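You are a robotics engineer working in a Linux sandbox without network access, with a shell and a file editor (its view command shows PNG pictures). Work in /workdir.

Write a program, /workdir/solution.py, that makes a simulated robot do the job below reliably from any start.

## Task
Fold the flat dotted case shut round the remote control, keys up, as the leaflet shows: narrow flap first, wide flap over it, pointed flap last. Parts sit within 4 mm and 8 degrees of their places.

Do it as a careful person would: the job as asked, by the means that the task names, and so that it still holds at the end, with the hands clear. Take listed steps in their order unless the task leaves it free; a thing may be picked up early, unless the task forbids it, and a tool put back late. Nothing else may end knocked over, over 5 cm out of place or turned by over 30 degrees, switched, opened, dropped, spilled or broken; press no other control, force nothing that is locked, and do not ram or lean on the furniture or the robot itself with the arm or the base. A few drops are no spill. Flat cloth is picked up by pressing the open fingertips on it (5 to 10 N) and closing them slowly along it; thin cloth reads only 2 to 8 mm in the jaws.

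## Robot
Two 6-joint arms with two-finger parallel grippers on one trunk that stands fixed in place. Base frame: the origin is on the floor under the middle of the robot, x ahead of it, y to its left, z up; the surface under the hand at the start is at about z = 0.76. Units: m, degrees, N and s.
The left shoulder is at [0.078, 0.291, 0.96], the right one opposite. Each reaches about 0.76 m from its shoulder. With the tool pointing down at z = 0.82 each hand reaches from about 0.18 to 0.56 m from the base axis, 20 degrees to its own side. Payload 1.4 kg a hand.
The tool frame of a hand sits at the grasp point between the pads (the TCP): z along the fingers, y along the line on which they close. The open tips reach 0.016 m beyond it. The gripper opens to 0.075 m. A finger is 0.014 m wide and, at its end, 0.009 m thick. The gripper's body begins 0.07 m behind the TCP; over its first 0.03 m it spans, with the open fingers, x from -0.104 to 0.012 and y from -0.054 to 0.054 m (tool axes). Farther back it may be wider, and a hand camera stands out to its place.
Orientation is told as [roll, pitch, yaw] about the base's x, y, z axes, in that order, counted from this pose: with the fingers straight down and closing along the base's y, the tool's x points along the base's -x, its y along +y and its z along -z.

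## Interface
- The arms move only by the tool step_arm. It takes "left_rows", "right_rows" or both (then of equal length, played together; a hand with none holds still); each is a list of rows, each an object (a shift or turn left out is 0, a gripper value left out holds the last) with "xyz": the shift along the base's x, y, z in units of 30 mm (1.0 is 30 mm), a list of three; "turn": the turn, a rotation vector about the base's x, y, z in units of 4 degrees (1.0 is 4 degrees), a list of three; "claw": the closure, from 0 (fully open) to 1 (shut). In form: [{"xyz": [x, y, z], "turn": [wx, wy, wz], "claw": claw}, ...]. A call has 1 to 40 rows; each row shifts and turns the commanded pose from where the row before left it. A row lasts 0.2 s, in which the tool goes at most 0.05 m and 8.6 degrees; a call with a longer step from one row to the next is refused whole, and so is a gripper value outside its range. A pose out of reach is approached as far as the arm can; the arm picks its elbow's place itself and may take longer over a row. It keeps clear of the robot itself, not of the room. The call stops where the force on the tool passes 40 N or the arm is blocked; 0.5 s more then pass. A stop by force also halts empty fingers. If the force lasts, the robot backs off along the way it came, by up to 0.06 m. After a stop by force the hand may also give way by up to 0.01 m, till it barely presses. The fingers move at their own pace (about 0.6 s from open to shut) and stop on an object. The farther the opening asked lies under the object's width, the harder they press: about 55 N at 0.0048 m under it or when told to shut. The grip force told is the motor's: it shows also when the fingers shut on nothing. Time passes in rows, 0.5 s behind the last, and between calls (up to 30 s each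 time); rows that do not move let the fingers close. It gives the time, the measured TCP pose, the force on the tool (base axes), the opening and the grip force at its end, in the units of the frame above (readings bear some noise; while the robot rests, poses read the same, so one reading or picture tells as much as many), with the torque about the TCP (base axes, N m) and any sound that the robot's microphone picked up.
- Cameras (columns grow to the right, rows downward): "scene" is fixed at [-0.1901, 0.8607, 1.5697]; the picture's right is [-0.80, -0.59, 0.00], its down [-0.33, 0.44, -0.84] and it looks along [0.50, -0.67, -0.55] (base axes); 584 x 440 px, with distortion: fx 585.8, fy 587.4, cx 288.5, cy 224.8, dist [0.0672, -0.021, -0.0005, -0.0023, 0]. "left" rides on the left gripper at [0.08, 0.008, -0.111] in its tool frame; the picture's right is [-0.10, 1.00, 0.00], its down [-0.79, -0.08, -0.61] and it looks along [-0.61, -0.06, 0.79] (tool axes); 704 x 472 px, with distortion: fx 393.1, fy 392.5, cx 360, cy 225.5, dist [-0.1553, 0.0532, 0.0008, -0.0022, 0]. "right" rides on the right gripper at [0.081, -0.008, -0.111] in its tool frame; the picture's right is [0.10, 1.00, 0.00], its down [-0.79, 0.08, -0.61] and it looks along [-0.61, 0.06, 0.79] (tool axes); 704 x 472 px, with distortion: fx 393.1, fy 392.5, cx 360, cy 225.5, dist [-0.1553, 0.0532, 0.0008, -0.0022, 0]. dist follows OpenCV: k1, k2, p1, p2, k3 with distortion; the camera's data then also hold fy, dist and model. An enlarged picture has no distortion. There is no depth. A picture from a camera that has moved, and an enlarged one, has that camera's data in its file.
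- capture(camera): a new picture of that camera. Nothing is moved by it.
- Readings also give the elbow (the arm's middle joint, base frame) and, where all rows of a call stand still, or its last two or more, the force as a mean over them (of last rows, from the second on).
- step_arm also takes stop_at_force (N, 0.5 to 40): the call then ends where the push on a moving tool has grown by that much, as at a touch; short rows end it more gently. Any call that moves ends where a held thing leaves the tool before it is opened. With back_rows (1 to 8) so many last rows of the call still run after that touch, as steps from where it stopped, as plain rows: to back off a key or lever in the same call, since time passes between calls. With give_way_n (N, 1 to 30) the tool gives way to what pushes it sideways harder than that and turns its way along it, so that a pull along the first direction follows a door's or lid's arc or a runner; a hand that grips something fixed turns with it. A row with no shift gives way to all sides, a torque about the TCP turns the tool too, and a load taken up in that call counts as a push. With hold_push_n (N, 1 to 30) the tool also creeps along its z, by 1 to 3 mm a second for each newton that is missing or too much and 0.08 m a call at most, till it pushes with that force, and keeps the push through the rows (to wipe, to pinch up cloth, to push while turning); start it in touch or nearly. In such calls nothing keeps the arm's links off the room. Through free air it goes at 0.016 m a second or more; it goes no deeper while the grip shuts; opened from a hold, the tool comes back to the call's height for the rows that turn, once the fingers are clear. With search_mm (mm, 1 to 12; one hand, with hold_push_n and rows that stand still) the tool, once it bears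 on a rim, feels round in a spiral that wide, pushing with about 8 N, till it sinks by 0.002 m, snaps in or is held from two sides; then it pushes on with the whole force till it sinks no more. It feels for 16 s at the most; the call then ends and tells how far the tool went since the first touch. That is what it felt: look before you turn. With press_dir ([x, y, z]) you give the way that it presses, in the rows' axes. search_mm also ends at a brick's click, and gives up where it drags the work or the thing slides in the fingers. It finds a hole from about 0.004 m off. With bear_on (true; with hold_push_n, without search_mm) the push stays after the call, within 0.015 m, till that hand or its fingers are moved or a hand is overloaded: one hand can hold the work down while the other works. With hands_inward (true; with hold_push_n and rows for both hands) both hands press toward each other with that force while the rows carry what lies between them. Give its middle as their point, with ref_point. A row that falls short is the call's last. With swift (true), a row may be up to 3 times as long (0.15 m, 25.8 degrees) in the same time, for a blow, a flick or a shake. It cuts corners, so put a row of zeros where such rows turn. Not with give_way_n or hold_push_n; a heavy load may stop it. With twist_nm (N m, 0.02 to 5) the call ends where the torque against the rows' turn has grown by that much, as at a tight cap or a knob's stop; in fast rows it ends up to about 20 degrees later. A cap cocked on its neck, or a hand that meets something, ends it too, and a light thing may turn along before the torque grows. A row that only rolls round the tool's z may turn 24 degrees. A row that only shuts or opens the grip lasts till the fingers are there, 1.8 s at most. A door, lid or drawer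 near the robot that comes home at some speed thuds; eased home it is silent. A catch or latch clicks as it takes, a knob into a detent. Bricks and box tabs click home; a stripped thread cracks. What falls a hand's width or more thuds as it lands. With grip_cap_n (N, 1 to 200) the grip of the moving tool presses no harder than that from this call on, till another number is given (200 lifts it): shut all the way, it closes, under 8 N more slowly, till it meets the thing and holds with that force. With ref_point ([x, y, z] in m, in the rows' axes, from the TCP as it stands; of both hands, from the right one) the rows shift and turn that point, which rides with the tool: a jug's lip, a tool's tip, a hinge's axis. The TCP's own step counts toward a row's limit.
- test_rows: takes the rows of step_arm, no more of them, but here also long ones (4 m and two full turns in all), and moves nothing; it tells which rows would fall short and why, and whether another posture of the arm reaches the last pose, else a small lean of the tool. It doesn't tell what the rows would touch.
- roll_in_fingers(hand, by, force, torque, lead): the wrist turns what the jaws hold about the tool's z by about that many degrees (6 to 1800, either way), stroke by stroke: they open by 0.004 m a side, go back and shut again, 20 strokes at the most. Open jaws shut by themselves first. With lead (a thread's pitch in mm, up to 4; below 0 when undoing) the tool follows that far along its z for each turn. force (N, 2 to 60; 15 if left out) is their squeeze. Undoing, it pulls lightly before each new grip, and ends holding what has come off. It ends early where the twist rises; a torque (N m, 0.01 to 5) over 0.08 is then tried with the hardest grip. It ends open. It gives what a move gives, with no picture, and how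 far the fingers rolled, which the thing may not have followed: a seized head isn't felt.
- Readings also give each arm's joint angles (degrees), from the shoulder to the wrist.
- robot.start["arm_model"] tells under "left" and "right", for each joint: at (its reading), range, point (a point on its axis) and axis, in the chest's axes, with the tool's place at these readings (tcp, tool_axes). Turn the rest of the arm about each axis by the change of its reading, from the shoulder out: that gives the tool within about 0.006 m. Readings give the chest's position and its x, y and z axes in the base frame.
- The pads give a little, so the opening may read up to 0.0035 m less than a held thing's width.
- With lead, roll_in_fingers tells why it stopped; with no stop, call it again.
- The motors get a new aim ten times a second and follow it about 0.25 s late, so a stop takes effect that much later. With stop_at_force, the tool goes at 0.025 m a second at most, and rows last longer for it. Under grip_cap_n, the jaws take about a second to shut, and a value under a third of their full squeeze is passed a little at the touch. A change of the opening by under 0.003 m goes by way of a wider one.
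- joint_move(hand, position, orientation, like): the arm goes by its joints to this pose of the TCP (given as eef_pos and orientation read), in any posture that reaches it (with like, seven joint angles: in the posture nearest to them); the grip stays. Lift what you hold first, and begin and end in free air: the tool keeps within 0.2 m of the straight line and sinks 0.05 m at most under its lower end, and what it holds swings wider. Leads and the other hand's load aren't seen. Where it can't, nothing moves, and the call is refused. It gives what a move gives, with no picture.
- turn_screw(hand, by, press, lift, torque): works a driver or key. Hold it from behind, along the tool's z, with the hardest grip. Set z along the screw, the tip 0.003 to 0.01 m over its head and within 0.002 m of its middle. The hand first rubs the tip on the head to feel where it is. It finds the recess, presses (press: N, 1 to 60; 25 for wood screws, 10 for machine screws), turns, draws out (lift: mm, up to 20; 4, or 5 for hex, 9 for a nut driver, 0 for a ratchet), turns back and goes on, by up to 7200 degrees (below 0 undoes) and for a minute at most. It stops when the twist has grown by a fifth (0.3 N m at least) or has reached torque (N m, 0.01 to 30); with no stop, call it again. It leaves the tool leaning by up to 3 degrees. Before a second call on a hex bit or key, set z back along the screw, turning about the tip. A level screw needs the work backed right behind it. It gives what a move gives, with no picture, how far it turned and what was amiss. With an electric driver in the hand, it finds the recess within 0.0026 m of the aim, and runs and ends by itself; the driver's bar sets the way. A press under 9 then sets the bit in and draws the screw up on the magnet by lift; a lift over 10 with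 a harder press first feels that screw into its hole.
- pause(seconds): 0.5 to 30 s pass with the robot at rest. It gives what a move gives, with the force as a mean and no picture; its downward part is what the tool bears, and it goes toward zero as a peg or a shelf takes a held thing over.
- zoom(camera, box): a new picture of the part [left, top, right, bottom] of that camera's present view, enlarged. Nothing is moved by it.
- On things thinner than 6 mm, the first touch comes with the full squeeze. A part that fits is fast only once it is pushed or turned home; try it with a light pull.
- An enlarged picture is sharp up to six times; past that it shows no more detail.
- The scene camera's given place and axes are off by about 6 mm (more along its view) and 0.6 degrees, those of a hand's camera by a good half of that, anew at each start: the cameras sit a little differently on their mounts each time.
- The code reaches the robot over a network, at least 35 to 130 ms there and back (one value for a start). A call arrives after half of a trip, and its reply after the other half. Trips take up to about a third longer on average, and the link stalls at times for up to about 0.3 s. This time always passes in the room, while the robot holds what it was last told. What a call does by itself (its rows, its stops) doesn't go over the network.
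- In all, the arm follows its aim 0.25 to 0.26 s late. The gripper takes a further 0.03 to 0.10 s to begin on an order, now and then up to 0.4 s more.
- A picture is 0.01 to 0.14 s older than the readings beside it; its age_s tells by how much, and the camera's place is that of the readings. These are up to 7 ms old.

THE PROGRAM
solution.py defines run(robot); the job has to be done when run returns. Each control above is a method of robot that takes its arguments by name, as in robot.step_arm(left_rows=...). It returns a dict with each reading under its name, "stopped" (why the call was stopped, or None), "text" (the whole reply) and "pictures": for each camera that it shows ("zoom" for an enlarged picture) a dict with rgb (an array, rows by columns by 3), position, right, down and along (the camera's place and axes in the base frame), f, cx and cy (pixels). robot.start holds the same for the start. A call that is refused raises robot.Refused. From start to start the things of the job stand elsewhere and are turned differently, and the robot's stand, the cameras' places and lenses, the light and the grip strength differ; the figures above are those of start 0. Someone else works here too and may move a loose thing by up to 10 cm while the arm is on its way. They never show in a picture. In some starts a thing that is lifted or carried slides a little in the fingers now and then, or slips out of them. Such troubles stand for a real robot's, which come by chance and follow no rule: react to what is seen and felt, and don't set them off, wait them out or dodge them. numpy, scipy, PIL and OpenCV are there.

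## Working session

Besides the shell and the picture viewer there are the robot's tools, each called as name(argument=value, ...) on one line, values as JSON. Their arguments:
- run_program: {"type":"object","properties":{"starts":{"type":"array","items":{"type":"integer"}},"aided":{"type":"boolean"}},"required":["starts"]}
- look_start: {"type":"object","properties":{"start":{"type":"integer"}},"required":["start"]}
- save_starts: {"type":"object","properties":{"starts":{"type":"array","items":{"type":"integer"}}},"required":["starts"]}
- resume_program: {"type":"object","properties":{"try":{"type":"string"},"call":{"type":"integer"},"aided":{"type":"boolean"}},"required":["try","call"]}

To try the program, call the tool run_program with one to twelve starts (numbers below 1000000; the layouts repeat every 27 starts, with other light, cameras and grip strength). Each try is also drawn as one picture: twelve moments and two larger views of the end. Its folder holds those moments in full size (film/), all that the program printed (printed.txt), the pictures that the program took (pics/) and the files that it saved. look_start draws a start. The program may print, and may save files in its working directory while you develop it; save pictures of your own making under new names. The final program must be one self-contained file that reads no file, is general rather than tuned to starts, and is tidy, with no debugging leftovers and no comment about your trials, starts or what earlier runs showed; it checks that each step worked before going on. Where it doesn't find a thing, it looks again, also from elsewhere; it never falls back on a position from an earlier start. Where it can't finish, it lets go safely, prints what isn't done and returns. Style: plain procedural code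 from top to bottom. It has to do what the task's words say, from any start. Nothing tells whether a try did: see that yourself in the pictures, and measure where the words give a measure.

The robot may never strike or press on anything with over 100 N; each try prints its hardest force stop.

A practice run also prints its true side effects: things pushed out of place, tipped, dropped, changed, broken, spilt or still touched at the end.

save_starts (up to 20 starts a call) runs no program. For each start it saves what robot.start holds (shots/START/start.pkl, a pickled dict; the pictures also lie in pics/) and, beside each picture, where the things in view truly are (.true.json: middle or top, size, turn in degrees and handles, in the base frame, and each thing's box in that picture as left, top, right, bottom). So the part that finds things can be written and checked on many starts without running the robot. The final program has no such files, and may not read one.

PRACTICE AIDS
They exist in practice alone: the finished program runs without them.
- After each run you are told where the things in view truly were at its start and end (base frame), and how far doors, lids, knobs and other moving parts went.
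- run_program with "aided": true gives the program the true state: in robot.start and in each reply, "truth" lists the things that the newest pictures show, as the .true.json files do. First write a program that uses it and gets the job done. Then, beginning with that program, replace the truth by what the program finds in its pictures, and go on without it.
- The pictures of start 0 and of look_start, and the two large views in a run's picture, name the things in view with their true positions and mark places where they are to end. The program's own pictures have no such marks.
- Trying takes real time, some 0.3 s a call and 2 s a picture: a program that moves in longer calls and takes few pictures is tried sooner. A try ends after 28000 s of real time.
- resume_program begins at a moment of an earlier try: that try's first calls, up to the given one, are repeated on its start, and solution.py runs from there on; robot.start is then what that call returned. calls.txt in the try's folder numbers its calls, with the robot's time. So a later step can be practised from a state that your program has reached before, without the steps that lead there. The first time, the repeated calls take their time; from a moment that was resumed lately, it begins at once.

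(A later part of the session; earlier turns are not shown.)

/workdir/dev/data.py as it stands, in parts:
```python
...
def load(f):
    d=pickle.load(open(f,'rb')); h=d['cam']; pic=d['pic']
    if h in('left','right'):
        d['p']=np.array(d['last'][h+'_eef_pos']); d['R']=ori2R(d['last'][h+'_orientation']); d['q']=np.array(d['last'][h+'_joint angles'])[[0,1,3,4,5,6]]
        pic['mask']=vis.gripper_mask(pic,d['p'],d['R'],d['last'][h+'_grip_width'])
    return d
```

```bash
cd /workdir && cat src/p5_steps.py src/p6_main.py dev/hook.py dev/exp.py dev/build.py dev/L; cat solution.py
```

```text
# ---------------------------------------------------------------- folding

def outward_of(panel):
    parent, turn, _ = HINGE[panel]
    return spin(UP * (st.x[CASE[5]] + turn))[:, 0] if parent == BASE else outward_of(parent)


def elevation_of(panel):
    parent = HINGE[panel][0]
    return st.x[crease(panel)] + (0 if parent == BASE else st.x[crease(parent)])


def tool_along(outward, elevation, flip, pitch):
    """Tool axes with the fingers coming in from that elevation and closing across the crease."""
    z, x = -ray_at(outward, elevation), flip * np.cross(UP, outward)
    return np.c_[x, np.cross(z, x), z] @ spin(Y * pitch)


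def tip_pose(point, outward, elevation, flip, pitch, aside=0.0):
    """The tool pose that has the leading corner of the fingertips at the point, shifted across the jaws by aside."""
    R = tool_along(outward, elevation, flip, pitch)
    corner = R @ [0.0049 if pitch < 0 else -0.0075, 0, TIP]
    return point - (corner - R[:, 0] * 0 - np.cross(UP, outward) * (corner @ np.cross(UP, outward))) - ray_at(outward, elevation - 90) * aside, R


def grips(pitches=(0, -12, 12, -24, 24)):
    return product(SIDE, (1, -1), pitches)


def scoop_plans(panel, lean=62, upto=62, opening=0.024):
    out, hinge, start = outward_of(panel), frames(st.x)[panel][1], elevation_of(panel)
    rim = lambda angle: hinge + ray_at(out, angle) * LENGTH[panel] + ray_at(out, angle - 90) * SKIN
    under = np.clip((rim(start)[2] - TABLE_Z - 0.003) / np.sin(np.radians(lean)), 0.003, 0.012)
    tip = lambda angle, push: rim(angle) - ray_at(out, lean) * under - out * push
    points = [tip(start, -0.018) + UP * 0.05, tip(start, -0.018), tip(start, -0.004), tip(start, 0.001)]
    points += [tip(angle, 0.002) for angle in np.linspace(start, upto, 7)[1:]]
    points += [points[-1] + out * 0.006 + UP * 0.002, points[-1] + out * 0.01 + ray_at(out, lean) * 0.035]
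    for hand, flip, pitch in grips():
        poses = [tip_pose(point, out, lean, flip, pitch, opening / 2) for point in points]
        yield Plan(hand, poses, opening, abs(pitch) / 60 + effort(hand, poses[0]))


def scoop(panel, **how):
    plan = best_plan(scoop_plans(panel, **how), "lift the " + NAME[panel])
    hand = plan.hand
    travel(hand, plan.poses[0], plan.opening)
    look(hand)
    plan = min((p for p in scoop_plans(panel, **how) if p.hand == hand), key=lambda p: norm(spin_between(p.poses[0][1], plan.poses[0][1])))
    glide(hand, plan.poses[1:3])
    settle(hand, plan.poses[2])
    glide(hand, plan.poses[3:-2], step=0.004, free=False)
    glide(hand, plan.poses[-2:], step=0.008)
    jostled()
    st.x[crease(panel)] += how.get("upto", 62) - elevation_of(panel)
    doubt(crease(panel), 15)
    return hand


def carry_plans(flap, side_to, lean_to, overlap=0.018, opening=0.018):
    side = HINGE[flap][0]
    out, hinge = outward_of(flap), frames(st.x)[side][1]
    side_from, lean_from = st.x[crease(side)], elevation_of(flap)
    held = lambda a, lean, back=0.0: hinge + ray_at(out, a) * LENGTH[side] + ray_at(out, lean) * (LENGTH[flap] - overlap + back)
    stages = [(held(side_from, lean_from, 0.045), lean_from), (held(side_from, lean_from), lean_from)]
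    stages += [(held(a, lean) + UP * 0.0008, lean) for a, lean in np.linspace((side_from, lean_from), (side_to, lean_to), 9)[1:]]
    stages.append((held(side_to, lean_to, 0.04), lean_to))
    for hand, flip, pitch in grips():
        poses = [tip_pose(point, out, lean, flip, pitch) for point, lean in stages]
        yield Plan(hand, poses, opening, abs(pitch) / 60 + effort(hand, poses[0]))


def carry(flap, side_to, lean_to):
    plan = best_plan(carry_plans(flap, side_to, lean_to), "raise the " + NAME[flap])
    hand = plan.hand
    travel(hand, plan.poses[0], plan.opening)
    glide(hand, plan.poses[1:2], step=0.008)
    settle(hand, plan.poses[1])
    set_jaws(hand, 0, 10)
    glide(hand, plan.poses[2:-1], step=0.004, turn=3, free=False)
    settle(hand, plan.poses[-2])
    set_jaws(hand, 0.014)
    glide(hand, plan.poses[-1:], step=0.008)
    jostled()
    st.x[[crease(HINGE[flap][0]), crease(flap)]] = side_to, lean_to - side_to
    doubt([crease(HINGE[flap][0]), crease(flap)], 10)
    return hand


def run(robot):
    start_up(robot)
import sys,pickle,time,traceback,copy; sys.path.insert(0,'/workdir/dev')
import numpy as np, build
np.set_printoptions(precision=1,suppress=True,linewidth=200)
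NAMES=['narrow side','narrow flap','wide side','wide flap','short end','head end','pointed flap']
class Spy:
    def __init__(s,r,g):
        s.r=r; s.g=g; s.start=r.start; s.Refused=r.Refused; s.n=0; s.truth={}; s.f=open('log.txt','w'); s.note(r.start); s.verbose=0; s.t0=time.time()
    def log(s,*a): print(*a,file=s.f,flush=True)
    def note(s,r):
        for t in r.get('truth',[]) or []: s.truth[t['name']]=t
    def angles(s): return np.array([s.truth.get('remote case '+n,{}).get('now',np.nan) for n in NAMES])
    def case(s):
        import data; return data.true_x(s.truth)
    def state(s):
        if 'red dotted remote case' not in s.truth: return ''
        t=s.truth['red dotted remote case']; x=s.case(); r=s.truth.get('remote control',{})
        return 'T '+' '.join(f'{a:.0f}' for a in s.angles())+f" c {x[0]*1000:.0f},{x[1]*1000:.0f},{t['centre'][2]*1000:.0f},{x[5]:.0f},t{t['tilt']} r {x[13]*1000:.0f},{x[14]*1000:.0f},{x[15]*1000:.0f},{(x[18]+90)%180-90:.0f},t{r.get('tilt')}"
    def __getattr__(s,k):
        def call(**kw):
            r=getattr(s.r,k)(**kw); s.n+=1; s.note(r)
            ex=[l for l in r['text'].split('\n') if not l.startswith(('time_s','left_','right_','chest')) and 'joints allow' not in l and l.strip()]
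            if ex and k=='step_arm' or r.get('stopped'): s.log(f'  #{s.n} !',r.get('stopped'),ex)
            if s.verbose and k=='step_arm':
                h='left' if 'left_rows' in kw else 'right'; s.log(f'  #{s.n}',h[0],len(kw[h+'_rows']),s.state(),'F',np.array(r[h+'_force']).round(),f"w {r[h+'_grip_width']*1000:.1f}")
            if k in('capture','zoom'):
                st=s.g['st']; pickle.dump(dict(name=kw['camera'],pic=list(r['pictures'].values())[0],reply={a:b for a,b in st.reply.items() if a not in('pictures','truth')},st={a:copy.deepcopy(b) for a,b in vars(st).items() if a not in('robot','reply','pics','pic')},truth=dict(s.truth)),open(f'p{s.n:03d}.pkl','wb'))
            return r
        return call
    def est(s):
        st=s.g['st']; x=st.x; R=s.g['euler'](x[3:6]); rel=(x[13:16]-x[:3])@R*1000
        return 'E '+' '.join(f'{a:.0f}' for a in x[6:13])+f' c {x[0]*1000:.0f},{x[1]*1000:.0f},{x[5]:.0f} r {rel[0]:.1f},{rel[1]:.1f},{rel[2]:.1f},{(x[18]-x[5]+180)%360-180:.1f}'
def install(g,robot,names=()):
    spy=Spy(robot,g)
    def wrapf(n,f):
        def w(*a,**k):
            if n!='look': spy.log(f'#{spy.n} > {n}',*[b for b in a if isinstance(b,(str,int,float))],k if k else '')
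            r=f(*a,**k)
            if n=='look': spy.log(f'#{spy.n} look {a[0][0]}',f'{r.share:.2f} n{r.met.sum():.0f}' if hasattr(r,'share') else r,spy.est(),'|',spy.state())
            return r
        return w
    for n in('look',)+tuple(names): g[n]=wrapf(n,g[n])
    bp=g['best_plan']
    def best_plan(plans,what):
        p=bp(plans,what)
        if p and what and what!='look': spy.log(f'   plan {what}: {p.hand} ease {p.ease:.2f} cost {p.cost:.2f} q',g['inverse'](p.hand,*p.poses[0]).round())
        return p
    g['best_plan']=best_plan
    return spy
def true_start(spy):
    tr=spy.truth; x0=spy.case()
    assume_on_table(CASE,x0[:2],x0[5],0.01,2)
    r=tr['remote control']; assume_on_table(REMOTE,r['centre'],r['yaw']+90,0.01,2); st.present.append(REMOTE_BODY)
    if 'leaflet' in tr:
        l=tr['leaflet']; assume_on_table(LEAFLET,l['centre'],l['yaw']+90,0.005,1); st.present.append(LEAFLET_BODY)
    else: spy.log('no leaflet')
def acquire(hand,thing,layers,parts):
    pic=take_picture(hand); st.arm[hand].finger_fits+=fit_fingers(pic); starts=[]
    for sc,pl,yaw in sweep(pic,layers(pic),st.x[thing[:2]],0.06,st.x[thing[5]]+np.arange(-15,16,3)):
        x=st.x.copy(); x[thing[:2]]=pl; x[thing[5]]=yaw; starts.append(x)
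    r=max((fit(pic,parts,x) for x in starts),key=lambda r:r.met.sum()); st.robot.log('acquire',hand,round(r.share,2),r.met.sum())
    if r.share>0.5: adopt(r)
def calibrate(hand):
    seen=[view(hand,case_middle(),0.33)]; acquire(hand,CASE,case_layers,PANELS)
    for d in(0.25,0.25,0.3):
        seen.append(view(hand,case_middle(),d,seen)); look(hand,PANELS)
def down(yaw,pitch,toward): return spin(np.cross(UP,toward)*-pitch)@spin(UP*yaw)@DOWNWARD
def drag(goal,gyaw):
    plans=[]
    c0,y0=st.x[:3].copy(),st.x[5]
    for hand,end,flip,pitch in product(SIDE,(1,-1),(0,180),(0,-15,15,-30,30)):
        poses=[]
        for k,dz in((0,0.06),(0,0),(0,0.001),(.33,0.001),(.66,0.001),(1,0.001),(1,0.06)):
            yaw=y0+wrap(gyaw-y0)*k; c=c0+(np.r_[goal,c0[2]]-c0)*k; u=spin(UP*yaw)[:,0]
            poses.append(tip_pose(c+u*end*0.11+UP*(0.001+dz),np.cross(UP,u),90,1 if flip else -1,pitch))
        plans.append(Plan(hand,poses,cost=abs(pitch)/60+(end>0)*0.2))
    p=best_plan(plans,'drag'); h=p.hand
    travel(h,p.poses[0],MAX_OPENING); glide(h,p.poses[1:2],step=0.008); settle(h,p.poses[1]); set_jaws(h,0,20)
    glide(h,p.poses[2:-1],step=0.008,turn=3); set_jaws(h,MAX_OPENING); glide(h,p.poses[-1:])
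    st.x[:2]=goal; st.x[5]=gyaw; jostled(); view(h,case_middle()); look(h,PANELS)
def put_remote():
    h='right'; seen=[]
    for i in range(3):
        seen.append(view(h,st.x[REMOTE[:3]],0.24,seen)); acquire(h,REMOTE,remote_layers,[REMOTE_BODY])
    plans=[]
    for f1,f2,pitch in product((1,-1),(1,-1),range(-45,46,15)):
        a=lambda dz:tip_pose(st.x[REMOTE[:3]]+UP*(0.003+dz),pose_of(REMOTE)[1][:,1],90,f1,pitch)
        b=lambda dz:tip_pose(st.x[CASE[:3]]+UP*(0.0062+dz),pose_of(CASE)[1][:,1],90,f2,pitch)
        plans.append(Plan(h,[a(.06),a(0),a(.07),b(.07),b(0.012),b(0),b(.06)],cost=abs(pitch)/60,same=f1==f2))
    p=best_plan(plans,'remote')
    travel(h,p.poses[0],MAX_OPENING); look(h); glide(h,p.poses[1:2],step=0.008); settle(h,p.poses[1]); set_jaws(h,0,25)
    glide(h,p.poses[2:3]); st.carried=[REMOTE_BODY]; travel(h,p.poses[3]); glide(h,p.poses[4:5],step=0.008); settle(h,p.poses[4])
    assume(REMOTE,np.r_[st.x[:3]+UP*0.0152,0,0,st.x[5]],[.004,.004,.003,2,3,2]); look(h)
    e=(st.x[:3]-st.x[REMOTE[:3]])*[1,1,0]; T=spin(UP*wrap(st.x[5]-st.x[REMOTE[5]]))
    t=(p.poses[5][0]+e,T@p.poses[5][1]); glide(h,[(t[0]+UP*0.004,t[1])],step=0.004); settle(h,(t[0]+UP*0.004,t[1])); glide(h,[t],step=0.003,free=False)
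    set_jaws(h,0.056); glide(h,[(t[0]+UP*0.06,t[1])]); st.carried=[]; st.remote_in=True
    assume(REMOTE,np.r_[st.x[:3]+UP*0.0031,0,0,st.x[5]],[.002,.002,.0003,.2,.2,1]); jostled(0.001,0.5)
    view(h,case_middle()); look(h)
def see(h): view(h,case_middle()); return look(h)
def save_state(name='state'):
    pickle.dump({a:b for a,b in vars(st).items() if a not in('robot',)},open(f'/workdir/dev/{name}.pkl','wb')); st.robot.log('saved',name,'at call',st.robot.n)
def load_state(spy,name='state'):
    vars(st).update(pickle.load(open(f'/workdir/dev/{name}.pkl','rb'))); st.robot=spy
import glob
def source(): return ''.join(open(f).read() for f in sorted(glob.glob('/workdir/src/p*.py')))
def load(g): exec(compile(source(),'/workdir/dev/all.py','exec'),g); open('/workdir/dev/all.py','w').write(source())
if __name__=='__main__': open('/workdir/solution.py','w').write(source())
#!/bin/bash
d=$(ls -d /workdir/runs/* | tail -1); [ -n "$1" ] && d=$(ls -d /workdir/runs/$1* | tail -1); echo $d; cat $d/log.txt
import sys,pickle; sys.path.insert(0,'/workdir/dev')
import build,hook
build.load(globals()); exec(open('/workdir/dev/exp.py').read())
def run(robot):
    spy=hook.install(globals(),robot,[])
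    start_up(spy); np.set_printoptions(precision=2); rng=np.random.default_rng(0); D=[]
    h='right'; park('left'); arm=st.arm[h]
    pose=(np.array([.41,-.05,.87]),euler([0,0,40])@DOWNWARD); travel(h,pose)
    def to(q,n=2,hold=0):
        p,R=forward(h,q); shift,turn=p-arm.command[0],spin_between(arm.command[1],R); arm.command=p,R
        play_rows(h,[{"xyz": list(shift / n / 0.03), "turn": list(turn / n / 4)}]*n+[{}]*hold); return read_joints(h,st.reply)
    m=read_joints(h,st.reply)
    for k in range(64):
        pol=k%4; P=pose[0]+rng.uniform(-1,1,3)*0.025; qd=inverse(h,P,pose[1]); qc=qd+np.sign(qd-m)*JOINT_PLAY*(abs(qd-m)>0.1); m0=m; m=to(qc,6)
        D.append((pol,0,qd,qc,m0,m,forward(h,m)[0]-P))
        for i in range(4):
            d=qd-m
            if pol==0: qc=qc+d
            if pol==1: qc=qd+np.sign(d)*JOINT_PLAY*0.8*(abs(d)>0.1)
            if pol==2: qc=qd+np.sign(d)*JOINT_PLAY*0.5*(abs(d)>0.1)
            if pol==3: qc=qd+np.clip(d*2.5,-JOINT_PLAY,JOINT_PLAY)
            m0=m; m=to(qc,3); D.append((pol,i+1,qd,qc,m0,m,forward(h,m)[0]-P))
    pickle.dump(D,open('D.pkl','wb'))
```

View /workdir/start0/pics/000_scene.png

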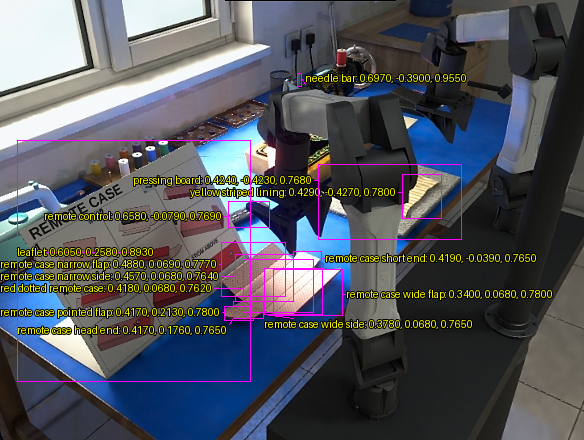

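```bash
cd /workdir && ls runs; ls runs/016_start23 runs/016_start23/film; cat runs/016_start23/log.txt; cat dev/table.py dev/data.py dev/mont.py; python3 -c "
import json;print(json.dumps(json.load(open('shots/0/pics/000_scene.true.json')),indent=0)[:3000])"
```

```text
002_start1
004_start1
005_start4
006_start25
007_start4
008_start4
009_start18
010_start18
011_start5
012_start16
012_start20
012_start44
013_start13
013_start19
014_start19
015_start23
016_start23
017_start23
018_start23
runs/016_start23:
calls.txt
film
film.png
log.txt
p003.pkl
p005.pkl
p007.pkl
p009.pkl
p012.pkl
p014.pkl
p016.pkl
p018.pkl
p030.pkl
p032.pkl
p034.pkl
p036.pkl
p038.pkl
p050.pkl
p060.pkl
p063.pkl
p072.pkl
p089.pkl
p091.pkl
p098.pkl
p112.pkl
pics
printed.txt
solution.py

runs/016_start23/film:
00_0s.png
01_22s.png
02_33s.png
03_57s.png
04_70s.png
05_94s.png
06_108s.png
07_131s.png
08_147s.png
09_177s.png
10_199s.png
11_227s.png
no leaflet
acquire left 0.87 173
#5 look l 0.91 n204 E 13 14 13 13 13 13 14 c 457,16,-120 r 269.0,135.2,-0.0,32.6 | T 13 14 13 14 14 14 14 c 462,16,762,-120,t0 r 271,133,1,33,t0
#7 look l 0.96 n163 E 13 14 13 13 13 13 14 c 456,17,-120 r 269.3,137.7,-0.0,32.8 | T 13 14 13 14 14 14 14 c 462,16,762,-120,t0 r 271,133,1,33,t0
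#9 look l 0.90 n196 E 13 14 13 13 13 13 14 c 457,17,-120 r 269.3,138.1,-0.0,32.9 | T 13 14 13 14 14 14 14 c 462,16,762,-120,t0 r 271,133,1,33,t0
acquire right 0.9 184
#14 look r 0.96 n170 E 13 14 13 13 14 13 14 c 465,28,-118 r 287.1,127.7,-0.1,31.3 | T 13 14 13 14 14 14 14 c 462,16,762,-120,t0 r 271,133,1,33,t0
#16 look r 0.96 n225 E 13 14 13 13 14 13 14 c 465,28,-118 r 287.1,128.1,-0.1,31.3 | T 13 14 13 14 14 14 14 c 462,16,762,-120,t0 r 271,133,1,33,t0
#18 look r 0.86 n212 E 13 14 13 14 14 13 14 c 465,28,-118 r 285.7,129.2,-0.1,31.5 | T 13 14 13 14 14 14 14 c 462,16,762,-120,t0 r 271,133,1,33,t0
#18 > drag -140 
   plan drag: right ease 1.17 cost 0.20 q [ 36.  48.  70.  62.  90. -26.]
  #19 r 11 T 13 14 13 14 14 14 14 c 462,16,762,-120,t0 r 271,133,1,33,t0 F [-1. -1.  0.] w 75.0
  #20 r 10 T 13 14 13 14 14 14 14 c 462,16,762,-120,t0 r 271,133,1,33,t0 F [0. 0. 1.] w 75.0
  #21 r 2 T 13 14 13 14 14 14 14 c 462,16,762,-120,t0 r 271,133,1,33,t0 F [-0. -1. -1.] w 75.0
  #22 r 2 T 13 14 13 14 14 14 14 c 462,16,762,-120,t0 r 271,133,1,33,t0 F [-2.  0. -1.] w 75.0
  #23 r 2 T 13 14 13 14 14 14 14 c 462,16,762,-120,t0 r 271,133,1,33,t0 F [0. 1. 0.] w 75.0
  #24 r 2 T 13 14 13 14 14 14 14 c 462,16,762,-120,t0 r 271,133,1,33,t0 F [ 0.  1. -0.] w 75.0
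  #25 r 5 T 13 14 12 14 14 12 14 c 463,16,762,-120,t0 r 271,132,1,33,t0 F [0. 1. 1.] w 56.6
  #26 r 19 T 13 14 10 14 14 12 14 c 402,-59,762,-141,t0 r 111,201,1,54,t0 F [-0.  0. -0.] w 56.6
  #27 r 2 T 13 14 10 14 14 11 14 c 402,-59,762,-141,t0 r 111,201,1,54,t0 F [ 0. -0. -0.] w 74.6
  #28 r 7 T 13 14 10 14 14 11 14 c 402,-59,762,-141,t0 r 111,201,1,54,t0 F [ 1. -0. -0.] w 74.6
  #29 r 5 T 13 14 10 14 14 11 14 c 402,-59,762,-141,t0 r 111,201,1,54,t0 F [ 0.  1. -0.] w 74.6
#30 look r 0.91 n170 E 13 13 10 14 14 13 14 c 407,-50,-139 r 127.8,200.5,-0.1,52.1 | T 13 14 10 14 14 11 14 c 402,-59,762,-141,t0 r 111,201,1,54,t0
#30 > put_remote 
  #31 r 8 T 13 14 10 14 14 11 14 c 402,-59,762,-141,t0 r 111,201,1,54,t0 F [-0.  0.  0.] w 74.6
acquire right 0.9 37
  #33 r 11 T 13 14 10 14 14 11 14 c 402,-59,762,-141,t0 r 111,201,1,54,t0 F [0. 0. 0.] w 74.6
acquire right 0.88 45
  #35 r 19 T 13 14 10 14 14 11 14 c 402,-59,762,-141,t0 r 111,201,1,54,t0 F [-1. -1. -1.] w 74.6
acquire right 0.72 31
   plan remote: right ease 0.80 cost 0.00 q [-3. 33. 94. 53. 90. 82.]
  #37 r 8 T 13 14 10 14 14 11 14 c 402,-59,762,-141,t0 r 111,201,1,54,t0 F [ 0. -0.  0.] w 74.6
#38 look r 0.91 n40 E 13 13 10 14 14 13 14 c 407,-50,-139 r 114.9,201.4,-0.2,53.7 | T 13 14 10 14 14 11 14 c 402,-59,762,-141,t0 r 111,201,1,54,t0
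  #39 r 9 T 13 14 10 14 14 11 14 c 402,-59,762,-141,t0 r 111,201,1,54,t0 F [-0.  0.  1.] w 74.6
  #40 r 2 T 13 14 10 14 14 11 14 c 402,-59,762,-141,t0 r 111,201,1,54,t0 F [-1. -1.  0.] w 74.6
  #41 r 2 T 13 14 10 14 14 11 14 c 402,-59,762,-141,t0 r 111,201,1,54,t0 F [ 1.  0. -1.] w 74.6
  #42 r 5 T 13 14 10 14 14 11 14 c 402,-59,762,-141,t0 r 112,200,1,54,t0 F [-0. -0.  0.] w 45.1
  #43 r 8 T 13 14 10 14 14 11 14 c 402,-59,762,-141,t0 r 113,200,68,54,t1 F [-0. -0. -1.] w 45.1
  #44 r 28 T 13 14 10 14 14 11 14 c 402,-59,762,-141,t0 r -2,3,73,0,t0 F [-1. -0. -0.] w 45.1
  #45 r 10 T 13 14 10 14 14 11 14 c 402,-59,762,-141,t0 r -2,3,14,0,t0 F [-0. -1. -0.] w 45.1
  #46 r 2 T 13 14 10 14 14 11 14 c 402,-59,762,-141,t0 r -2,3,15,0,t0 F [ 1.  0. -1.] w 45.1
  #47 r 2 T 13 14 10 14 14 11 14 c 402,-59,762,-141,t0 r 2,2,14,0,t1 F [ 1.  0. -0.] w 45.1
  #48 r 2 T 13 14 10 14 14 11 14 c 402,-59,762,-141,t0 r -5,3,18,0,t1 F [-0.  0. -1.] w 45.1
  #49 r 2 T 13 14 10 14 14 11 14 c 402,-59,762,-141,t0 r -3,3,18,0,t0 F [-0.  1. -0.] w 45.1
#50 look r 0.99 n75 E 13 13 10 14 14 13 14 c 406,-50,-139 r -0.4,2.6,15.7,-0.4 | T 13 14 10 14 14 11 14 c 402,-59,762,-141,t0 r -3,3,18,0,t0
  #51 r 5 T 13 14 10 14 14 11 14 c 402,-59,762,-141,t0 r 1,1,8,0,t0 F [-1. -0. -0.] w 45.1
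  #52 r 2 T 13 14 10 14 14 11 14 c 402,-59,762,-141,t0 r -1,1,7,1,t0 F [ 0. -0. -2.] w 45.1
  #53 r 2 T 13 14 10 14 14 11 14 c 402,-59,762,-141,t0 r -1,-1,6,1,t0 F [ 2.  1. -1.] w 45.1
  #54 r 2 T 13 14 10 14 14 11 14 c 402,-59,762,-141,t0 r -1,-1,6,1,t0 F [ 1. -0. -2.] w 45.1
  #55 r 2 T 13 14 10 14 14 11 14 c 402,-59,762,-141,t0 r 1,-1,7,0,t0 F [ 1.  0. -2.] w 45.1
  #56 r 4 T 13 14 10 14 14 11 14 c 402,-59,762,-141,t0 r 0,-1,5,0,t0 F [-0. -1. -0.] w 45.1
  #57 r 2 T 13 14 10 14 14 11 14 c 402,-59,762,-141,t0 r 0,-1,4,0,t0 F [-1. -0.  1.] w 56.7
  #58 r 7 T 13 14 10 14 14 11 14 c 402,-59,762,-141,t0 r 0,-1,4,0,t0 F [ 1. -0. -1.] w 56.7
  #59 r 9 T 13 14 10 14 14 11 14 c 402,-59,762,-141,t0 r 0,-1,4,0,t0 F [ 2. -0.  0.] w 75.1
#60 look r 0.92 n173 E 13 14 9 14 14 12 14 c 407,-51,-139 r -1.0,-1.6,3.1,0.3 | T 13 14 10 14 14 11 14 c 402,-59,762,-141,t0 r 0,-1,4,0,t0
saved state at call 60
#60 > scoop 2 
   plan lift the narrow flap: left ease 1.61 cost 0.19 q [ 51.  14. 129.   9.  91. -88.]
  #61 r 12 T 13 14 10 14 14 11 14 c 402,-59,762,-141,t0 r 0,-1,4,0,t0 F [ 1. -0. -1.] w 75.1
  #62 l 26 T 13 14 10 14 14 11 14 c 402,-59,762,-141,t0 r 0,-1,4,0,t0 F [0. 0. 0.] w 23.9
#63 look l 0.95 n138 E 12 15 8 14 14 11 14 c 406,-51,-139 r -0.3,-1.1,3.9,0.3 | T 13 14 10 14 14 11 14 c 402,-59,762,-141,t0 r 0,-1,4,0,t0
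  #64 l 9 T 13 15 10 14 14 11 14 c 402,-59,762,-141,t0 r 0,0,4,0,t0 F [-1.  0.  1.] w 23.9
  #65 l 2 T 13 15 10 14 14 11 14 c 402,-59,762,-141,t0 r 0,0,4,0,t0 F [-0.  0.  1.] w 23.9
  #66 l 2 T 13 15 10 14 14 11 14 c 402,-59,762,-141,t0 r 0,0,4,0,t0 F [ 0. -1. -0.] w 23.9
  #67 l 2 T 13 15 10 14 14 11 14 c 402,-59,762,-141,t0 r 0,0,4,0,t0 F [ 0.  1. -0.] w 23.9
  #68 l 2 T 13 15 10 14 14 11 14 c 402,-59,762,-141,t0 r 0,0,4,0,t0 F [ 0. -0.  0.] w 23.9
  #69 l 16 T 13 52 9 14 14 11 14 c 402,-59,762,-141,t0 r 0,0,4,0,t0 F [-1.  2. -0.] w 23.9
  #70 l 9 T 13 52 9 14 14 11 14 c 402,-59,762,-141,t0 r 0,0,4,0,t0 F [ 1. -2. -0.] w 23.9
  #71 l 16 T 13 52 9 14 14 11 14 c 402,-59,762,-141,t0 r 0,0,4,0,t0 F [-1.  1. -0.] w 74.6
#72 look l 0.94 n183 E 11 53 9 13 14 11 14 c 407,-50,-139 r 0.2,-0.8,3.9,0.0 | T 13 52 9 14 14 11 14 c 402,-59,762,-141,t0 r 0,0,4,0,t0
#72 > carry 2 90 110 
   plan raise the narrow flap: right ease 1.73 cost 0.40 q [ 57.  44.  78.  53. 117.  11.]
  #73 l 14 T 13 52 9 14 14 11 14 c 402,-59,762,-141,t0 r 0,0,4,0,t0 F [ 0.  0. -1.] w 74.6
  #74 r 17 T 13 52 9 14 14 11 14 c 402,-59,762,-141,t0 r 0,0,4,0,t0 F [ 0. -2.  0.] w 18.5
  #75 r 8 T 13 52 9 14 14 11 14 c 402,-59,762,-141,t0 r 0,0,4,0,t0 F [-0.  1. -0.] w 18.5
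  #76 r 2 T 13 52 9 14 14 11 14 c 402,-59,762,-141,t0 r 0,0,4,0,t0 F [-0. -0.  1.] w 18.5
  #77 r 2 T 13 52 9 14 14 11 14 c 402,-59,762,-141,t0 r 0,0,4,0,t0 F [-1. -0.  1.] w 18.5
  #78 r 2 T 13 52 9 14 14 11 14 c 402,-59,762,-141,t0 r 0,0,4,0,t0 F [-0. -1. -0.] w 18.5
  #79 r 2 T 13 52 9 14 14 11 14 c 402,-59,762,-141,t0 r 0,0,4,0,t0 F [ 0.  0. -0.] w 18.5
  #80 r 5 T 10 55 9 14 14 11 14 c 402,-58,762,-140,t0 r 1,-1,4,0,t0 F [ 0. -0.  0.] w 3.2
  #81 r 22 T 70 36 7 13 14 11 14 c 406,-63,763,-140,t3 r 1,1,5,0,t3 F [-1.  0. -1.] w 3.2
  #82 r 2 T 70 36 7 13 14 11 14 c 406,-63,763,-140,t3 r 1,1,5,0,t3 F [-1. -1. -0.] w 3.2
  #83 r 2 T 72 36 7 13 14 11 14 c 407,-64,762,-140,t1 r 1,-1,5,0,t1 F [-0. -0.  0.] w 3.2
  #84 r 2 T 72 36 7 13 14 11 14 c 407,-64,762,-140,t1 r 1,-1,5,0,t1 F [-0. -0.  0.] w 3.2
  #85 r 2 T 72 36 7 13 14 11 14 c 407,-64,762,-140,t1 r 0,0,5,0,t1 F [ 1.  0. -0.] w 3.2
  #86 r 2 T 72 36 6 13 14 11 14 c 407,-64,762,-140,t0 r 1,-1,4,0,t0 F [ 2.  0. -1.] w 14.2
  #87 r 7 T 72 36 6 13 14 11 14 c 407,-64,762,-140,t0 r 1,-1,4,0,t0 F [ 1.  0. -0.] w 14.2
  #88 r 7 T 72 36 6 13 14 11 14 c 407,-64,762,-140,t0 r 1,-1,4,0,t0 F [ 2.  2. -1.] w 75.4
#89 look r 0.83 n171 E 73 34 6 12 13 10 14 c 409,-54,-138 r -0.3,-0.9,3.9,0.1 | T 72 36 6 13 14 11 14 c 407,-64,762,-140,t0 r 1,-1,4,0,t0
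#89 > scoop 4 
   plan lift the wide flap: right ease 1.92 cost 0.50 q [ 10.  48.  73.  51.  55. -23.]
  #90 r 8 T 72 36 6 13 14 11 14 c 407,-64,762,-140,t0 r 1,-1,4,0,t0 F [ 0. -1.  2.] w 24.0
#91 look r 0.84 n114 E 73 34 6 13 14 10 14 c 409,-55,-138 r -0.3,-0.8,3.8,0.0 | T 72 36 6 13 14 11 14 c 407,-64,762,-140,t0 r 1,-1,4,0,t0
  #92 r 10 T 72 36 6 13 14 11 14 c 407,-64,762,-140,t0 r 1,-1,4,0,t0 F [ 1.  1. -1.] w 24.0
  #93 r 2 T 72 36 6 13 14 11 14 c 407,-64,762,-140,t0 r 1,-1,4,0,t0 F [1. 0. 0.] w 24.0
  #94 r 2 T 72 36 6 13 14 11 14 c 407,-64,762,-140,t0 r 1,-1,4,0,t0 F [-1. -0.  0.] w 24.0
  #95 r 17 T 72 36 6 56 14 11 14 c 406,-64,762,-139,t0 r 0,0,4,0,t0 F [ 1.  1. -0.] w 24.0
  #96 r 8 T 72 36 7 57 14 11 14 c 406,-64,762,-139,t0 r 0,0,4,0,t0 F [-1. -0. -0.] w 24.0
  #97 r 12 T 72 36 7 57 14 11 14 c 406,-64,762,-139,t0 r 0,0,4,0,t0 F [ 0. -0.  0.] w 75.0
#98 look r 0.82 n195 E 73 35 6 58 14 10 13 c 408,-53,-138 r -0.4,-0.3,3.8,0.1 | T 72 36 7 57 14 11 14 c 406,-64,762,-139,t0 r 0,0,4,0,t0
#98 > carry 4 90 95 
   plan raise the wide flap: right ease 2.10 cost 0.48 q [ 13.  43.  78.  48.  56. -21.]
  #99 r 12 T 72 36 7 57 14 11 14 c 406,-64,762,-139,t0 r 0,0,4,0,t0 F [-2. -1.  0.] w 18.3
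  #100 r 8 T 72 36 7 57 14 11 14 c 406,-64,762,-139,t0 r 0,0,4,0,t0 F [ 0.  0. -1.] w 18.3
  #101 r 2 T 72 36 7 57 14 11 14 c 406,-64,762,-139,t0 r 0,0,4,0,t0 F [ 0.  0. -0.] w 18.3
  #102 r 2 T 72 36 7 57 14 11 14 c 406,-64,762,-139,t0 r 0,0,4,0,t0 F [ 1.  0. -1.] w 18.3
  #103 r 5 T 72 36 7 56 14 11 14 c 405,-63,762,-139,t0 r 0,0,4,0,t0 F [-0. -0. -0.] w 2.5
  #104 r 24 T 72 36 70 24 14 11 13 c 402,-59,763,-140,t2 r 0,0,5,0,t2 F [0. 0. 0.] w 2.5
  #105 r 2 T 72 36 71 23 14 10 13 c 402,-59,763,-140,t2 r 0,0,5,0,t2 F [ 1. -0.  0.] w 2.5
  #106 r 2 T 72 36 72 22 14 10 13 c 402,-58,763,-140,t2 r 1,-1,5,0,t2 F [ 0.  0. -1.] w 2.5
  #107 r 2 T 72 36 72 21 14 10 13 c 401,-57,764,-139,t3 r 0,0,6,0,t3 F [ 1.  0. -0.] w 2.5
  #108 r 2 T 72 36 73 21 14 10 13 c 401,-58,763,-139,t2 r 0,0,5,0,t2 F [-1. -2. -0.] w 2.5
  #109 r 2 T 73 37 72 21 14 10 13 c 401,-58,762,-139,t0 r 0,0,4,0,t0 F [-1. -0.  1.] w 14.5
  #110 r 8 T 73 37 72 21 14 10 13 c 401,-58,762,-139,t0 r 0,0,4,0,t0 F [ 1.  0. -2.] w 14.5
  #111 r 5 T 73 37 72 21 14 10 13 c 401,-58,762,-139,t0 r 0,0,4,0,t0 F [ 1. -0.  1.] w 75.1
#112 look r 0.91 n158 E 73 36 73 20 13 10 14 c 403,-49,-138 r -0.1,1.1,3.9,-0.2 | T 73 37 72 21 14 10 13 c 401,-58,762,-139,t0 r 0,0,4,0,t0
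saved state2 at call 112
import json,pickle,numpy as np,glob,sys
def truth(s):
    d={}
    for c in ['scene','left','right']:
        for t in json.load(open(f'/workdir/shots/{s}/pics/000_{c}.true.json'))['things']:
            d.setdefault(t['name'],t)
    return d
if __name__=='__main__':
  for s in range(40):
    d=truth(s); st=pickle.load(open(f'shots/{s}/start.pkl','rb'))
    cn=[k for k in d if k.endswith('remote case')]
    c=d[cn[0]] if cn else None
    r=d.get('remote control'); l=d.get('leaflet')
    def ang(n):
        if n not in d or c is None: return None
        v=np.array(d[n]['centre'])-c['centre']; return round(np.degrees(np.arctan2(v[1],v[0])))
    print(s,cn[0][:-12] if cn else None,c and (c['centre'],c['size']),'head',ang('remote case head end'),'wide',ang('remote case wide side'),'| R',r and (r['centre'][:2],r['size'],r['yaw']),'| L',l and (l['centre'][:2],l['yaw']),'|',st['left_eef_pos'],st['right_eef_pos'],np.round(st['pictures']['scene']['position'],2))
import sys; sys.path.insert(0,'/workdir/dev')
from lib import *; import vis, glob
from mont import mont
NAMES=['narrow side','narrow flap','wide side','wide flap','short end','head end','pointed flap']
def true_x(tr):
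    t=tr['red dotted remote case']; c=np.array(t['centre']); y=t['yaw']
    ys=[];
    for n,o in(('narrow flap',-90),('wide flap',90),('pointed flap',0),('head end',0),('short end',180),('narrow side',-90),('wide side',90)):
        if 'remote case '+n in tr:
            a=np.array(tr['remote case '+n]['pivot'])-c; ys.append((np.degrees(np.arctan2(a[1],a[0]))-o,np.linalg.norm(a)))
    ys.sort(key=lambda e:-e[1])
    if ys and abs(wrap(ys[0][0]-y))>90: y=wrap(y+180)
    x=np.zeros(19); x[:3]=c[0],c[1],0.76; x[5]=y
    x[6:13]=[tr.get('remote case '+n,{}).get('now',13.5) for n in NAMES]
    if 'remote control' in tr:
        r=tr['remote control']; x[13:16]=(np.array(r['centre'])-[0,0,0.0085]-x[:3])@rz(y); x[18]=wrap(r['yaw']+90-y)
    return x
def load(f):
    d=pickle.load(open(f,'rb')); h=d['cam']; pic=d['pic']
    if h in('left','right'):
        d['p']=np.array(d['last'][h+'_eef_pos']); d['R']=ori2R(d['last'][h+'_orientation']); d['q']=np.array(d['last'][h+'_joint angles'])[[0,1,3,4,5,6]]
        pic['mask']=vis.gripper_mask(pic,d['p'],d['R'],d['last'][h+'_grip_width'])
    return d
import sys,cv2,numpy as np
def mont(imgs,cols,w,labels=None):
    out=[]
    h=None
    for i,im in enumerate(imgs):
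        if isinstance(im,str): im=cv2.imread(im)
        if h is None: h=int(im.shape[0]*w/im.shape[1])
        s=min(w/im.shape[1],h/im.shape[0])
        im2=cv2.resize(im,None,fx=s,fy=s,interpolation=cv2.INTER_AREA if s<1 else cv2.INTER_CUBIC)
        c=np.zeros((h,w,3),np.uint8); c[:min(h,im2.shape[0]),:min(w,im2.shape[1])]=im2[:h,:w]
        if labels: cv2.putText(c,str(labels[i]),(4,16),0,0.55,(0,0,0),3);cv2.putText(c,str(labels[i]),(4,16),0,0.55,(0,255,255),1)
        out.append(c)
    while len(out)%cols: out.append(np.zeros_like(out[0]))
    return np.vstack([np.hstack(out[i:i+cols]) for i in range(0,len(out),cols)])
if __name__=='__main__':
    import os
    cv2.imwrite(sys.argv[1],mont(sys.argv[4:],int(sys.argv[2]),int(sys.argv[3]),[os.path.basename(f)[:-4] for f in sys.argv[4:]]))
{
"time_s": 0.0,
"things": [
{
"name": "red dotted remote case",
"centre": [
0.418,
0.068,
0.762
],
"size": [
0.186,
0.054,
0.004
],
"yaw": 90.0,
"tilt": 0,
"foot_top_z": [
0.76,
0.763
],
"box": [
243,
259,
313,
312
]
},
{
"name": "remote control",
"centre": [
0.658,
-0.079,
0.769
],
"size": [
0.046,
0.175,
0.017
],
"yaw": 167.0,
"tilt": 0,
"foot_top_z": [
0.76,
0.777
],
"box": [
228,
201,
269,
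227
]
},
{
"name": "remote case wide flap",
"centre": [
0.34,
0.068,
0.78
],
"moves": "turns",
"axis": [
-0.01,
1.0,
0.0
],
"pivot": [
0.365,
0.068,
0.768
],
"now": 13.9,
"shut_open": [
90.0,
0.0
],
"box": [
273,
269,
342,
315
]
},
{
"name": "remote case wide side",
"centre": [
0.378,
0.068,
0.765
],
"moves": "turns",
"axis": [
-0.01,
1.0,
0.0
],
"pivot": [
0.391,
0.068,
0.762
],
"now": 12.7,
"shut_open": [
90.0,
0.0
],
"box": [
264,
268,
322,
314
]
},
{
"name": "remote case pointed flap",
"centre": [
0.417,
0.213,
0.78
],
"moves": "turns",
"axis": [
1.0,
0.01,
0.0
],
"pivot": [
0.417,
0.191,
0.769
],
"now": 14.0,
"shut_open": [
90.0,
0.0
],
"box": [
224,
306,
253,
320
]
},
{
"name": "remote case head end",
"centre": [
0.417,
0.176,
0.765
],
"moves": "turns",
"axis": [
1.0,
0.01,
0.0
],
"pivot": [
0.417,
0.161,
0.762
],
"now": 13.5,
"shut_open": [
90.0,
0.0
],
"box": [
233,
301,
263,
318
]
},
{
"name": "yellow striped lining",
"centre": [
0.429,
-0.427,
0.78
],
"corners": [
[
0.532,
-0.529,
0.783
],
[
0.53,
-0.315,
0.781
],
[
0.31,
-0.315,
0.779
],
[
0.313,
-0.53,
0.779
]
],
"top_z": 0.784,
"box": [
402,
174,
441,
218
]
},
{
"name": "pressing board",
"centre": [
0.424,
-0.423,
0.768
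],
"size": [
0.36,
0.29,
0.016
],
"yaw": -89.0,
"tilt": 0,
"foot_top_z": [
0.76,
0.776
],
"box": [
318,
164,
461,
239
]
},
{
"name": "remote case narrow side",
"centre": [
0.457,
0.068,
0.764
],
"moves": "turns",
"axis": [
0.01,
-1.0,
0.0
],
"pivot": [
0.445,
0.068,
0.762
],
"now": 13.1,
"shut_open": [
90.0,
0.0
],
"box": [
235,
254,
293,
301
]
},
{
"name": "remote case narrow flap",
"centre": [
0.488,
0.069,
0.777
],
"moves": "turns",
"axis": [
0.01,
-1.0,
0.0
],
"pivot": [
0.468,
0.069,
0.767
],
"now": 13.9,
"shut_open": [
90.0,
0.0
],
"box": [
221,
242,
285,
296
]
},
{
"name": "remote case short end",
"centre": [
0.419,
-0.039,
0.765
],
"moves": "turns",
"axis": [
-1.0,
-0.01,
0.0
],
"pivot": [
0.419,
-0.025,
0.762
],
"now": 14.0,
"shut_open": [
90.0,
0.0
],
"box": [
293,
251,
321,
268
]
},
{
"name": "leaflet",
"centre": [
0.605,
0.258,
0.893
],
"size": [
0.42,
0.193,
0.265
],
"yaw": -88.0,
"tilt": 0,
"foot_top_z": [
0.76,
1.025
],
"box": [
17,
140,
250,
381
]
},
{
"name": "needle bar",
"centre": [
0.697,
-0.39,
0.955
],
"moves": "slides",
"axis": [
0.0,
0.0,
-1.0
],
"now": 0.0,
"shut_open": [
-0.001,
0.028
],
"box": [
297,
73,
301,
86
]
}
]
}
```

```bash
cd /workdir && ls runs/002_start1 runs/002_start1/pics runs/004_start1/pics runs/005_start4/pics | head -80; ls *.png dev/*.png /tmp/*.png 2>/dev/null | head -50
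```

```text
runs/002_start1:
pics

runs/002_start1/pics:
000_left.json
000_left.png
000_right.json
000_right.png
000_scene.json
000_scene.png

runs/004_start1/pics:
000_left.json
000_left.png
000_right.json
000_right.png
000_scene.json
000_scene.png
001_zoom.json
001_zoom.png
002_zoom.json
002_zoom.png
003_zoom.json
003_zoom.png
004_zoom.json
004_zoom.png
005_zoom.json
005_zoom.png
006_zoom.json
006_zoom.png
007_zoom.json
007_zoom.png
008_zoom.json
008_zoom.png
009_zoom.json
009_zoom.png
010_zoom.json
010_zoom.png
011_zoom.json
011_zoom.png
012_zoom.json
012_zoom.png

runs/005_start4/pics:
000_left.json
000_left.png
000_right.json
000_right.png
000_scene.json
000_scene.png
033_left.json
033_left.png
```

View /workdir/runs/016_start23/film.png

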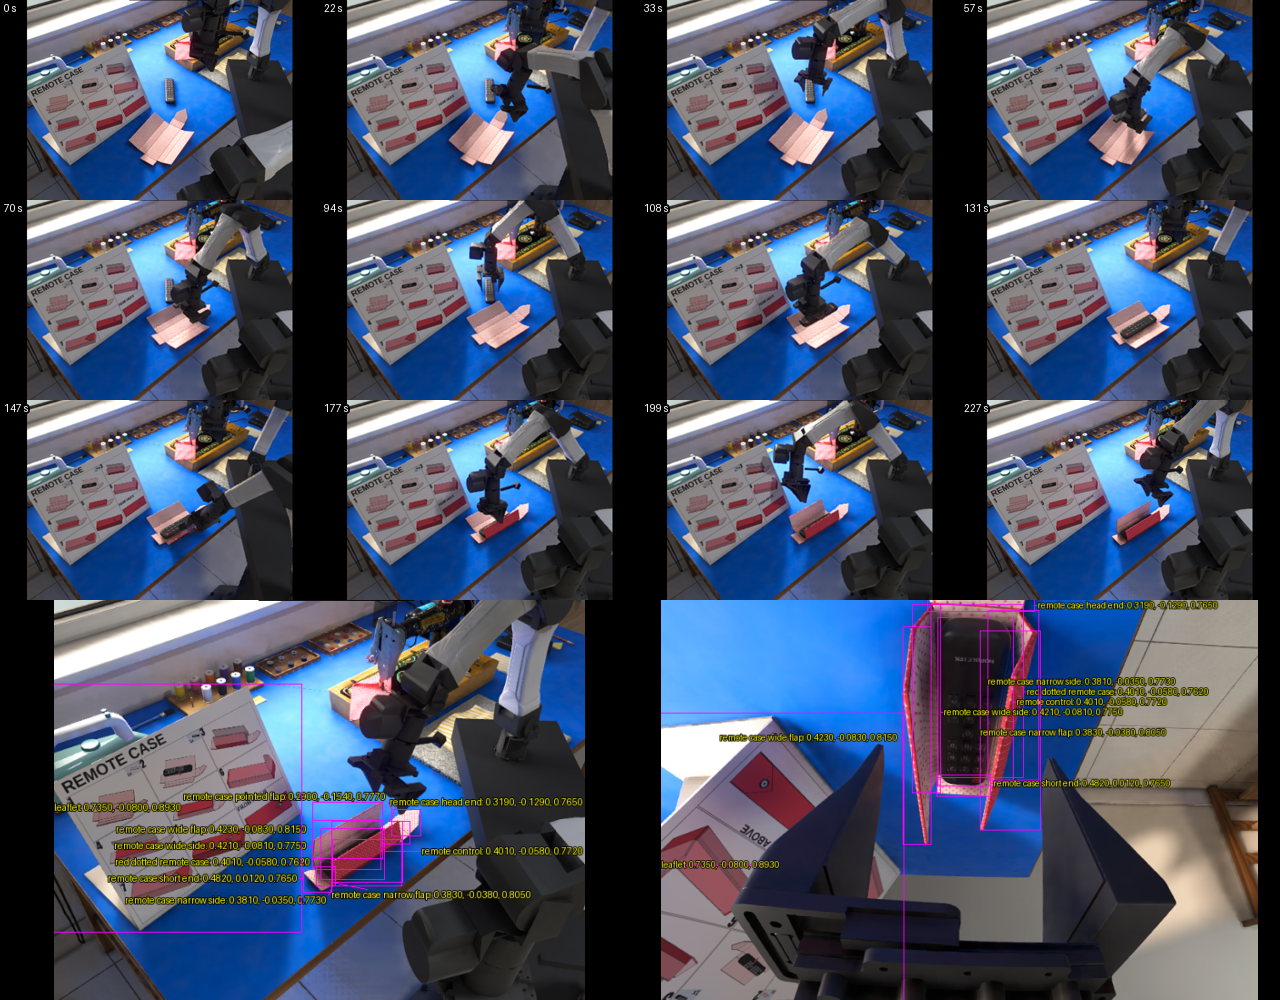

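```bash
cd /workdir && python3 dev/mont.py /tmp/m.png 3 500 runs/004_start1/pics/00[1-9]_zoom.png && cat runs/004_start1/printed.txt | head -20
```

```text
['Refused', 'start']
dict_keys(['stopped', 'text', '1.71 times; it has an f, cx and cy of its own', 'truth', 'pictures']) 1.71 times; it has an f, cx and cy of its own
{'position': array([0.5382, 0.6466, 1.6374]), 'right': array([-1.    ,  0.0049,  0.    ]), 'down': array([ 0.0038,  0.7756, -0.6312]), 'along': array([-0.0031, -0.6312, -0.7756]), 'f': 1003.6, 'cx': 499.8, 'cy': 195.5, 'age_s': 0.04, 'rgb': (443, 584, 3)}
dict_keys(['stopped', 'text', '4.96 times; it has an f, cx and cy of its own', 'truth', 'pictures']) 4.96 times; it has an f, cx and cy of its own
{'position': array([0.5382, 0.6466, 1.6374]), 'right': array([-1.    ,  0.0049,  0.    ]), 'down': array([ 0.0038,  0.7756, -0.6312]), 'along': array([-0.0031, -0.6312, -0.7756]), 'f': 2903.6, 'cx': 1168.1, 'cy': 269.5, 'age_s': 0.1, 'rgb': (443, 584, 3)}
dict_keys(['stopped', 'text', '4.94 times; it has an f, cx and cy of its own', 'truth', 'pictures']) 4.94 times; it has an f, cx and cy of its own
{'position': array([0.5382, 0.6466, 1.6374]), 'right': array([-1.    ,  0.0049,  0.    ]), 'down': array([ 0.0038,  0.7756, -0.6312]), 'along': array([-0.0031, -0.6312, -0.7756]), 'f': 2895.7, 'cx': 825.3, 'cy': 416.9, 'age_s': 0.083, 'rgb': (443, 584, 3)}
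dict_keys(['stopped', 'text', '4.95 times; it has an f, cx and cy of its own', 'truth', 'pictures']) 4.95 times; it has an f, cx and cy of its own
{'position': array([0.5382, 0.6466, 1.6374]), 'right': array([-1.    ,  0.0049,  0.    ]), 'down': array([ 0.0038,  0.7756, -0.6312]), 'along': array([-0.0031, -0.6312, -0.7756]), 'f': 2900.9, 'cx': 531.2, 'cy': 614.2, 'age_s': 0.076, 'rgb': (443, 584, 3)}
dict_keys(['stopped', 'text', '4.96 times; it has an f, cx and cy of its own', 'truth', 'pictures']) 4.96 times; it has an f, cx and cy of its own
{'position': array([0.5382, 0.6466, 1.6374]), 'right': array([-1.    ,  0.0049,  0.    ]), 'down': array([ 0.0038,  0.7756, -0.6312]), 'along': array([-0.0031, -0.6312, -0.7756]), 'f': 2903.6, 'cx': 1070.6, 'cy': -25.6, 'age_s': 0.069, 'rgb': (443, 584, 3)}
dict_keys(['stopped', 'text', '4.94 times; it has an f, cx and cy of its own', 'truth', 'pictures']) 4.94 times; it has an f, cx and cy of its own
{'position': array([0.5382, 0.6466, 1.6374]), 'right': array([-1.    ,  0.0049,  0.    ]), 'down': array([ 0.0038,  0.7756, -0.6312]), 'along': array([-0.0031, -0.6312, -0.7756]), 'f': 2895.7, 'cx': 776.4, 'cy': 171.1, 'age_s': 0.072, 'rgb': (443, 584, 3)}
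dict_keys(['stopped', 'text', '4.94 times; it has an f, cx and cy of its own', 'truth', 'pictures']) 4.94 times; it has an f, cx and cy of its own
{'position': array([0.5382, 0.6466, 1.6374]), 'right': array([-1.    ,  0.0049,  0.    ]), 'down': array([ 0.0038,  0.7756, -0.6312]), 'along': array([-0.0031, -0.6312, -0.7756]), 'f': 2893.1, 'cx': 432.1, 'cy': 416.9, 'age_s': 0.065, 'rgb': (443, 584, 3)}
dict_keys(['stopped', 'text', '5.57 times; it has an f, cx and cy of its own', 'truth', 'pictures']) 5.57 times; it has an f, cx and cy of its own
{'position': array([0.5382, 0.6466, 1.6374]), 'right': array([-1.    ,  0.0049,  0.    ]), 'down': array([ 0.0038,  0.7756, -0.6312]), 'along': array([-0.0031, -0.6312, -0.7756]), 'f': 3261.3, 'cx': 1056.8, 'cy': -249.3, 'age_s': 0.068, 'rgb': (443, 584, 3)}
dict_keys(['stopped', 'text', '5.87 times; it has an f, cx and cy of its own', 'truth', 'pictures']) 5.87 times; it has an f, cx and cy of its own
{'position': array([0.5382, 0.6466, 1.6374]), 'right': array([-1.    ,  0.0049,  0.    ]), 'down': array([ 0.0038,  0.7756, -0.6312]), 'along': array([-0.0031, -0.6312, -0.7756]), 'f': 3436.8, 'cx': 692.3, 'cy': 1.2, 'age_s': 0.061, 'rgb': (443, 584, 3)}
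dict_keys(['stopped', 'text', '5.55 times; it has an f, cx and cy of its own', 'truth', 'pictures']) 5.55 times; it has an f, cx and cy of its own
```

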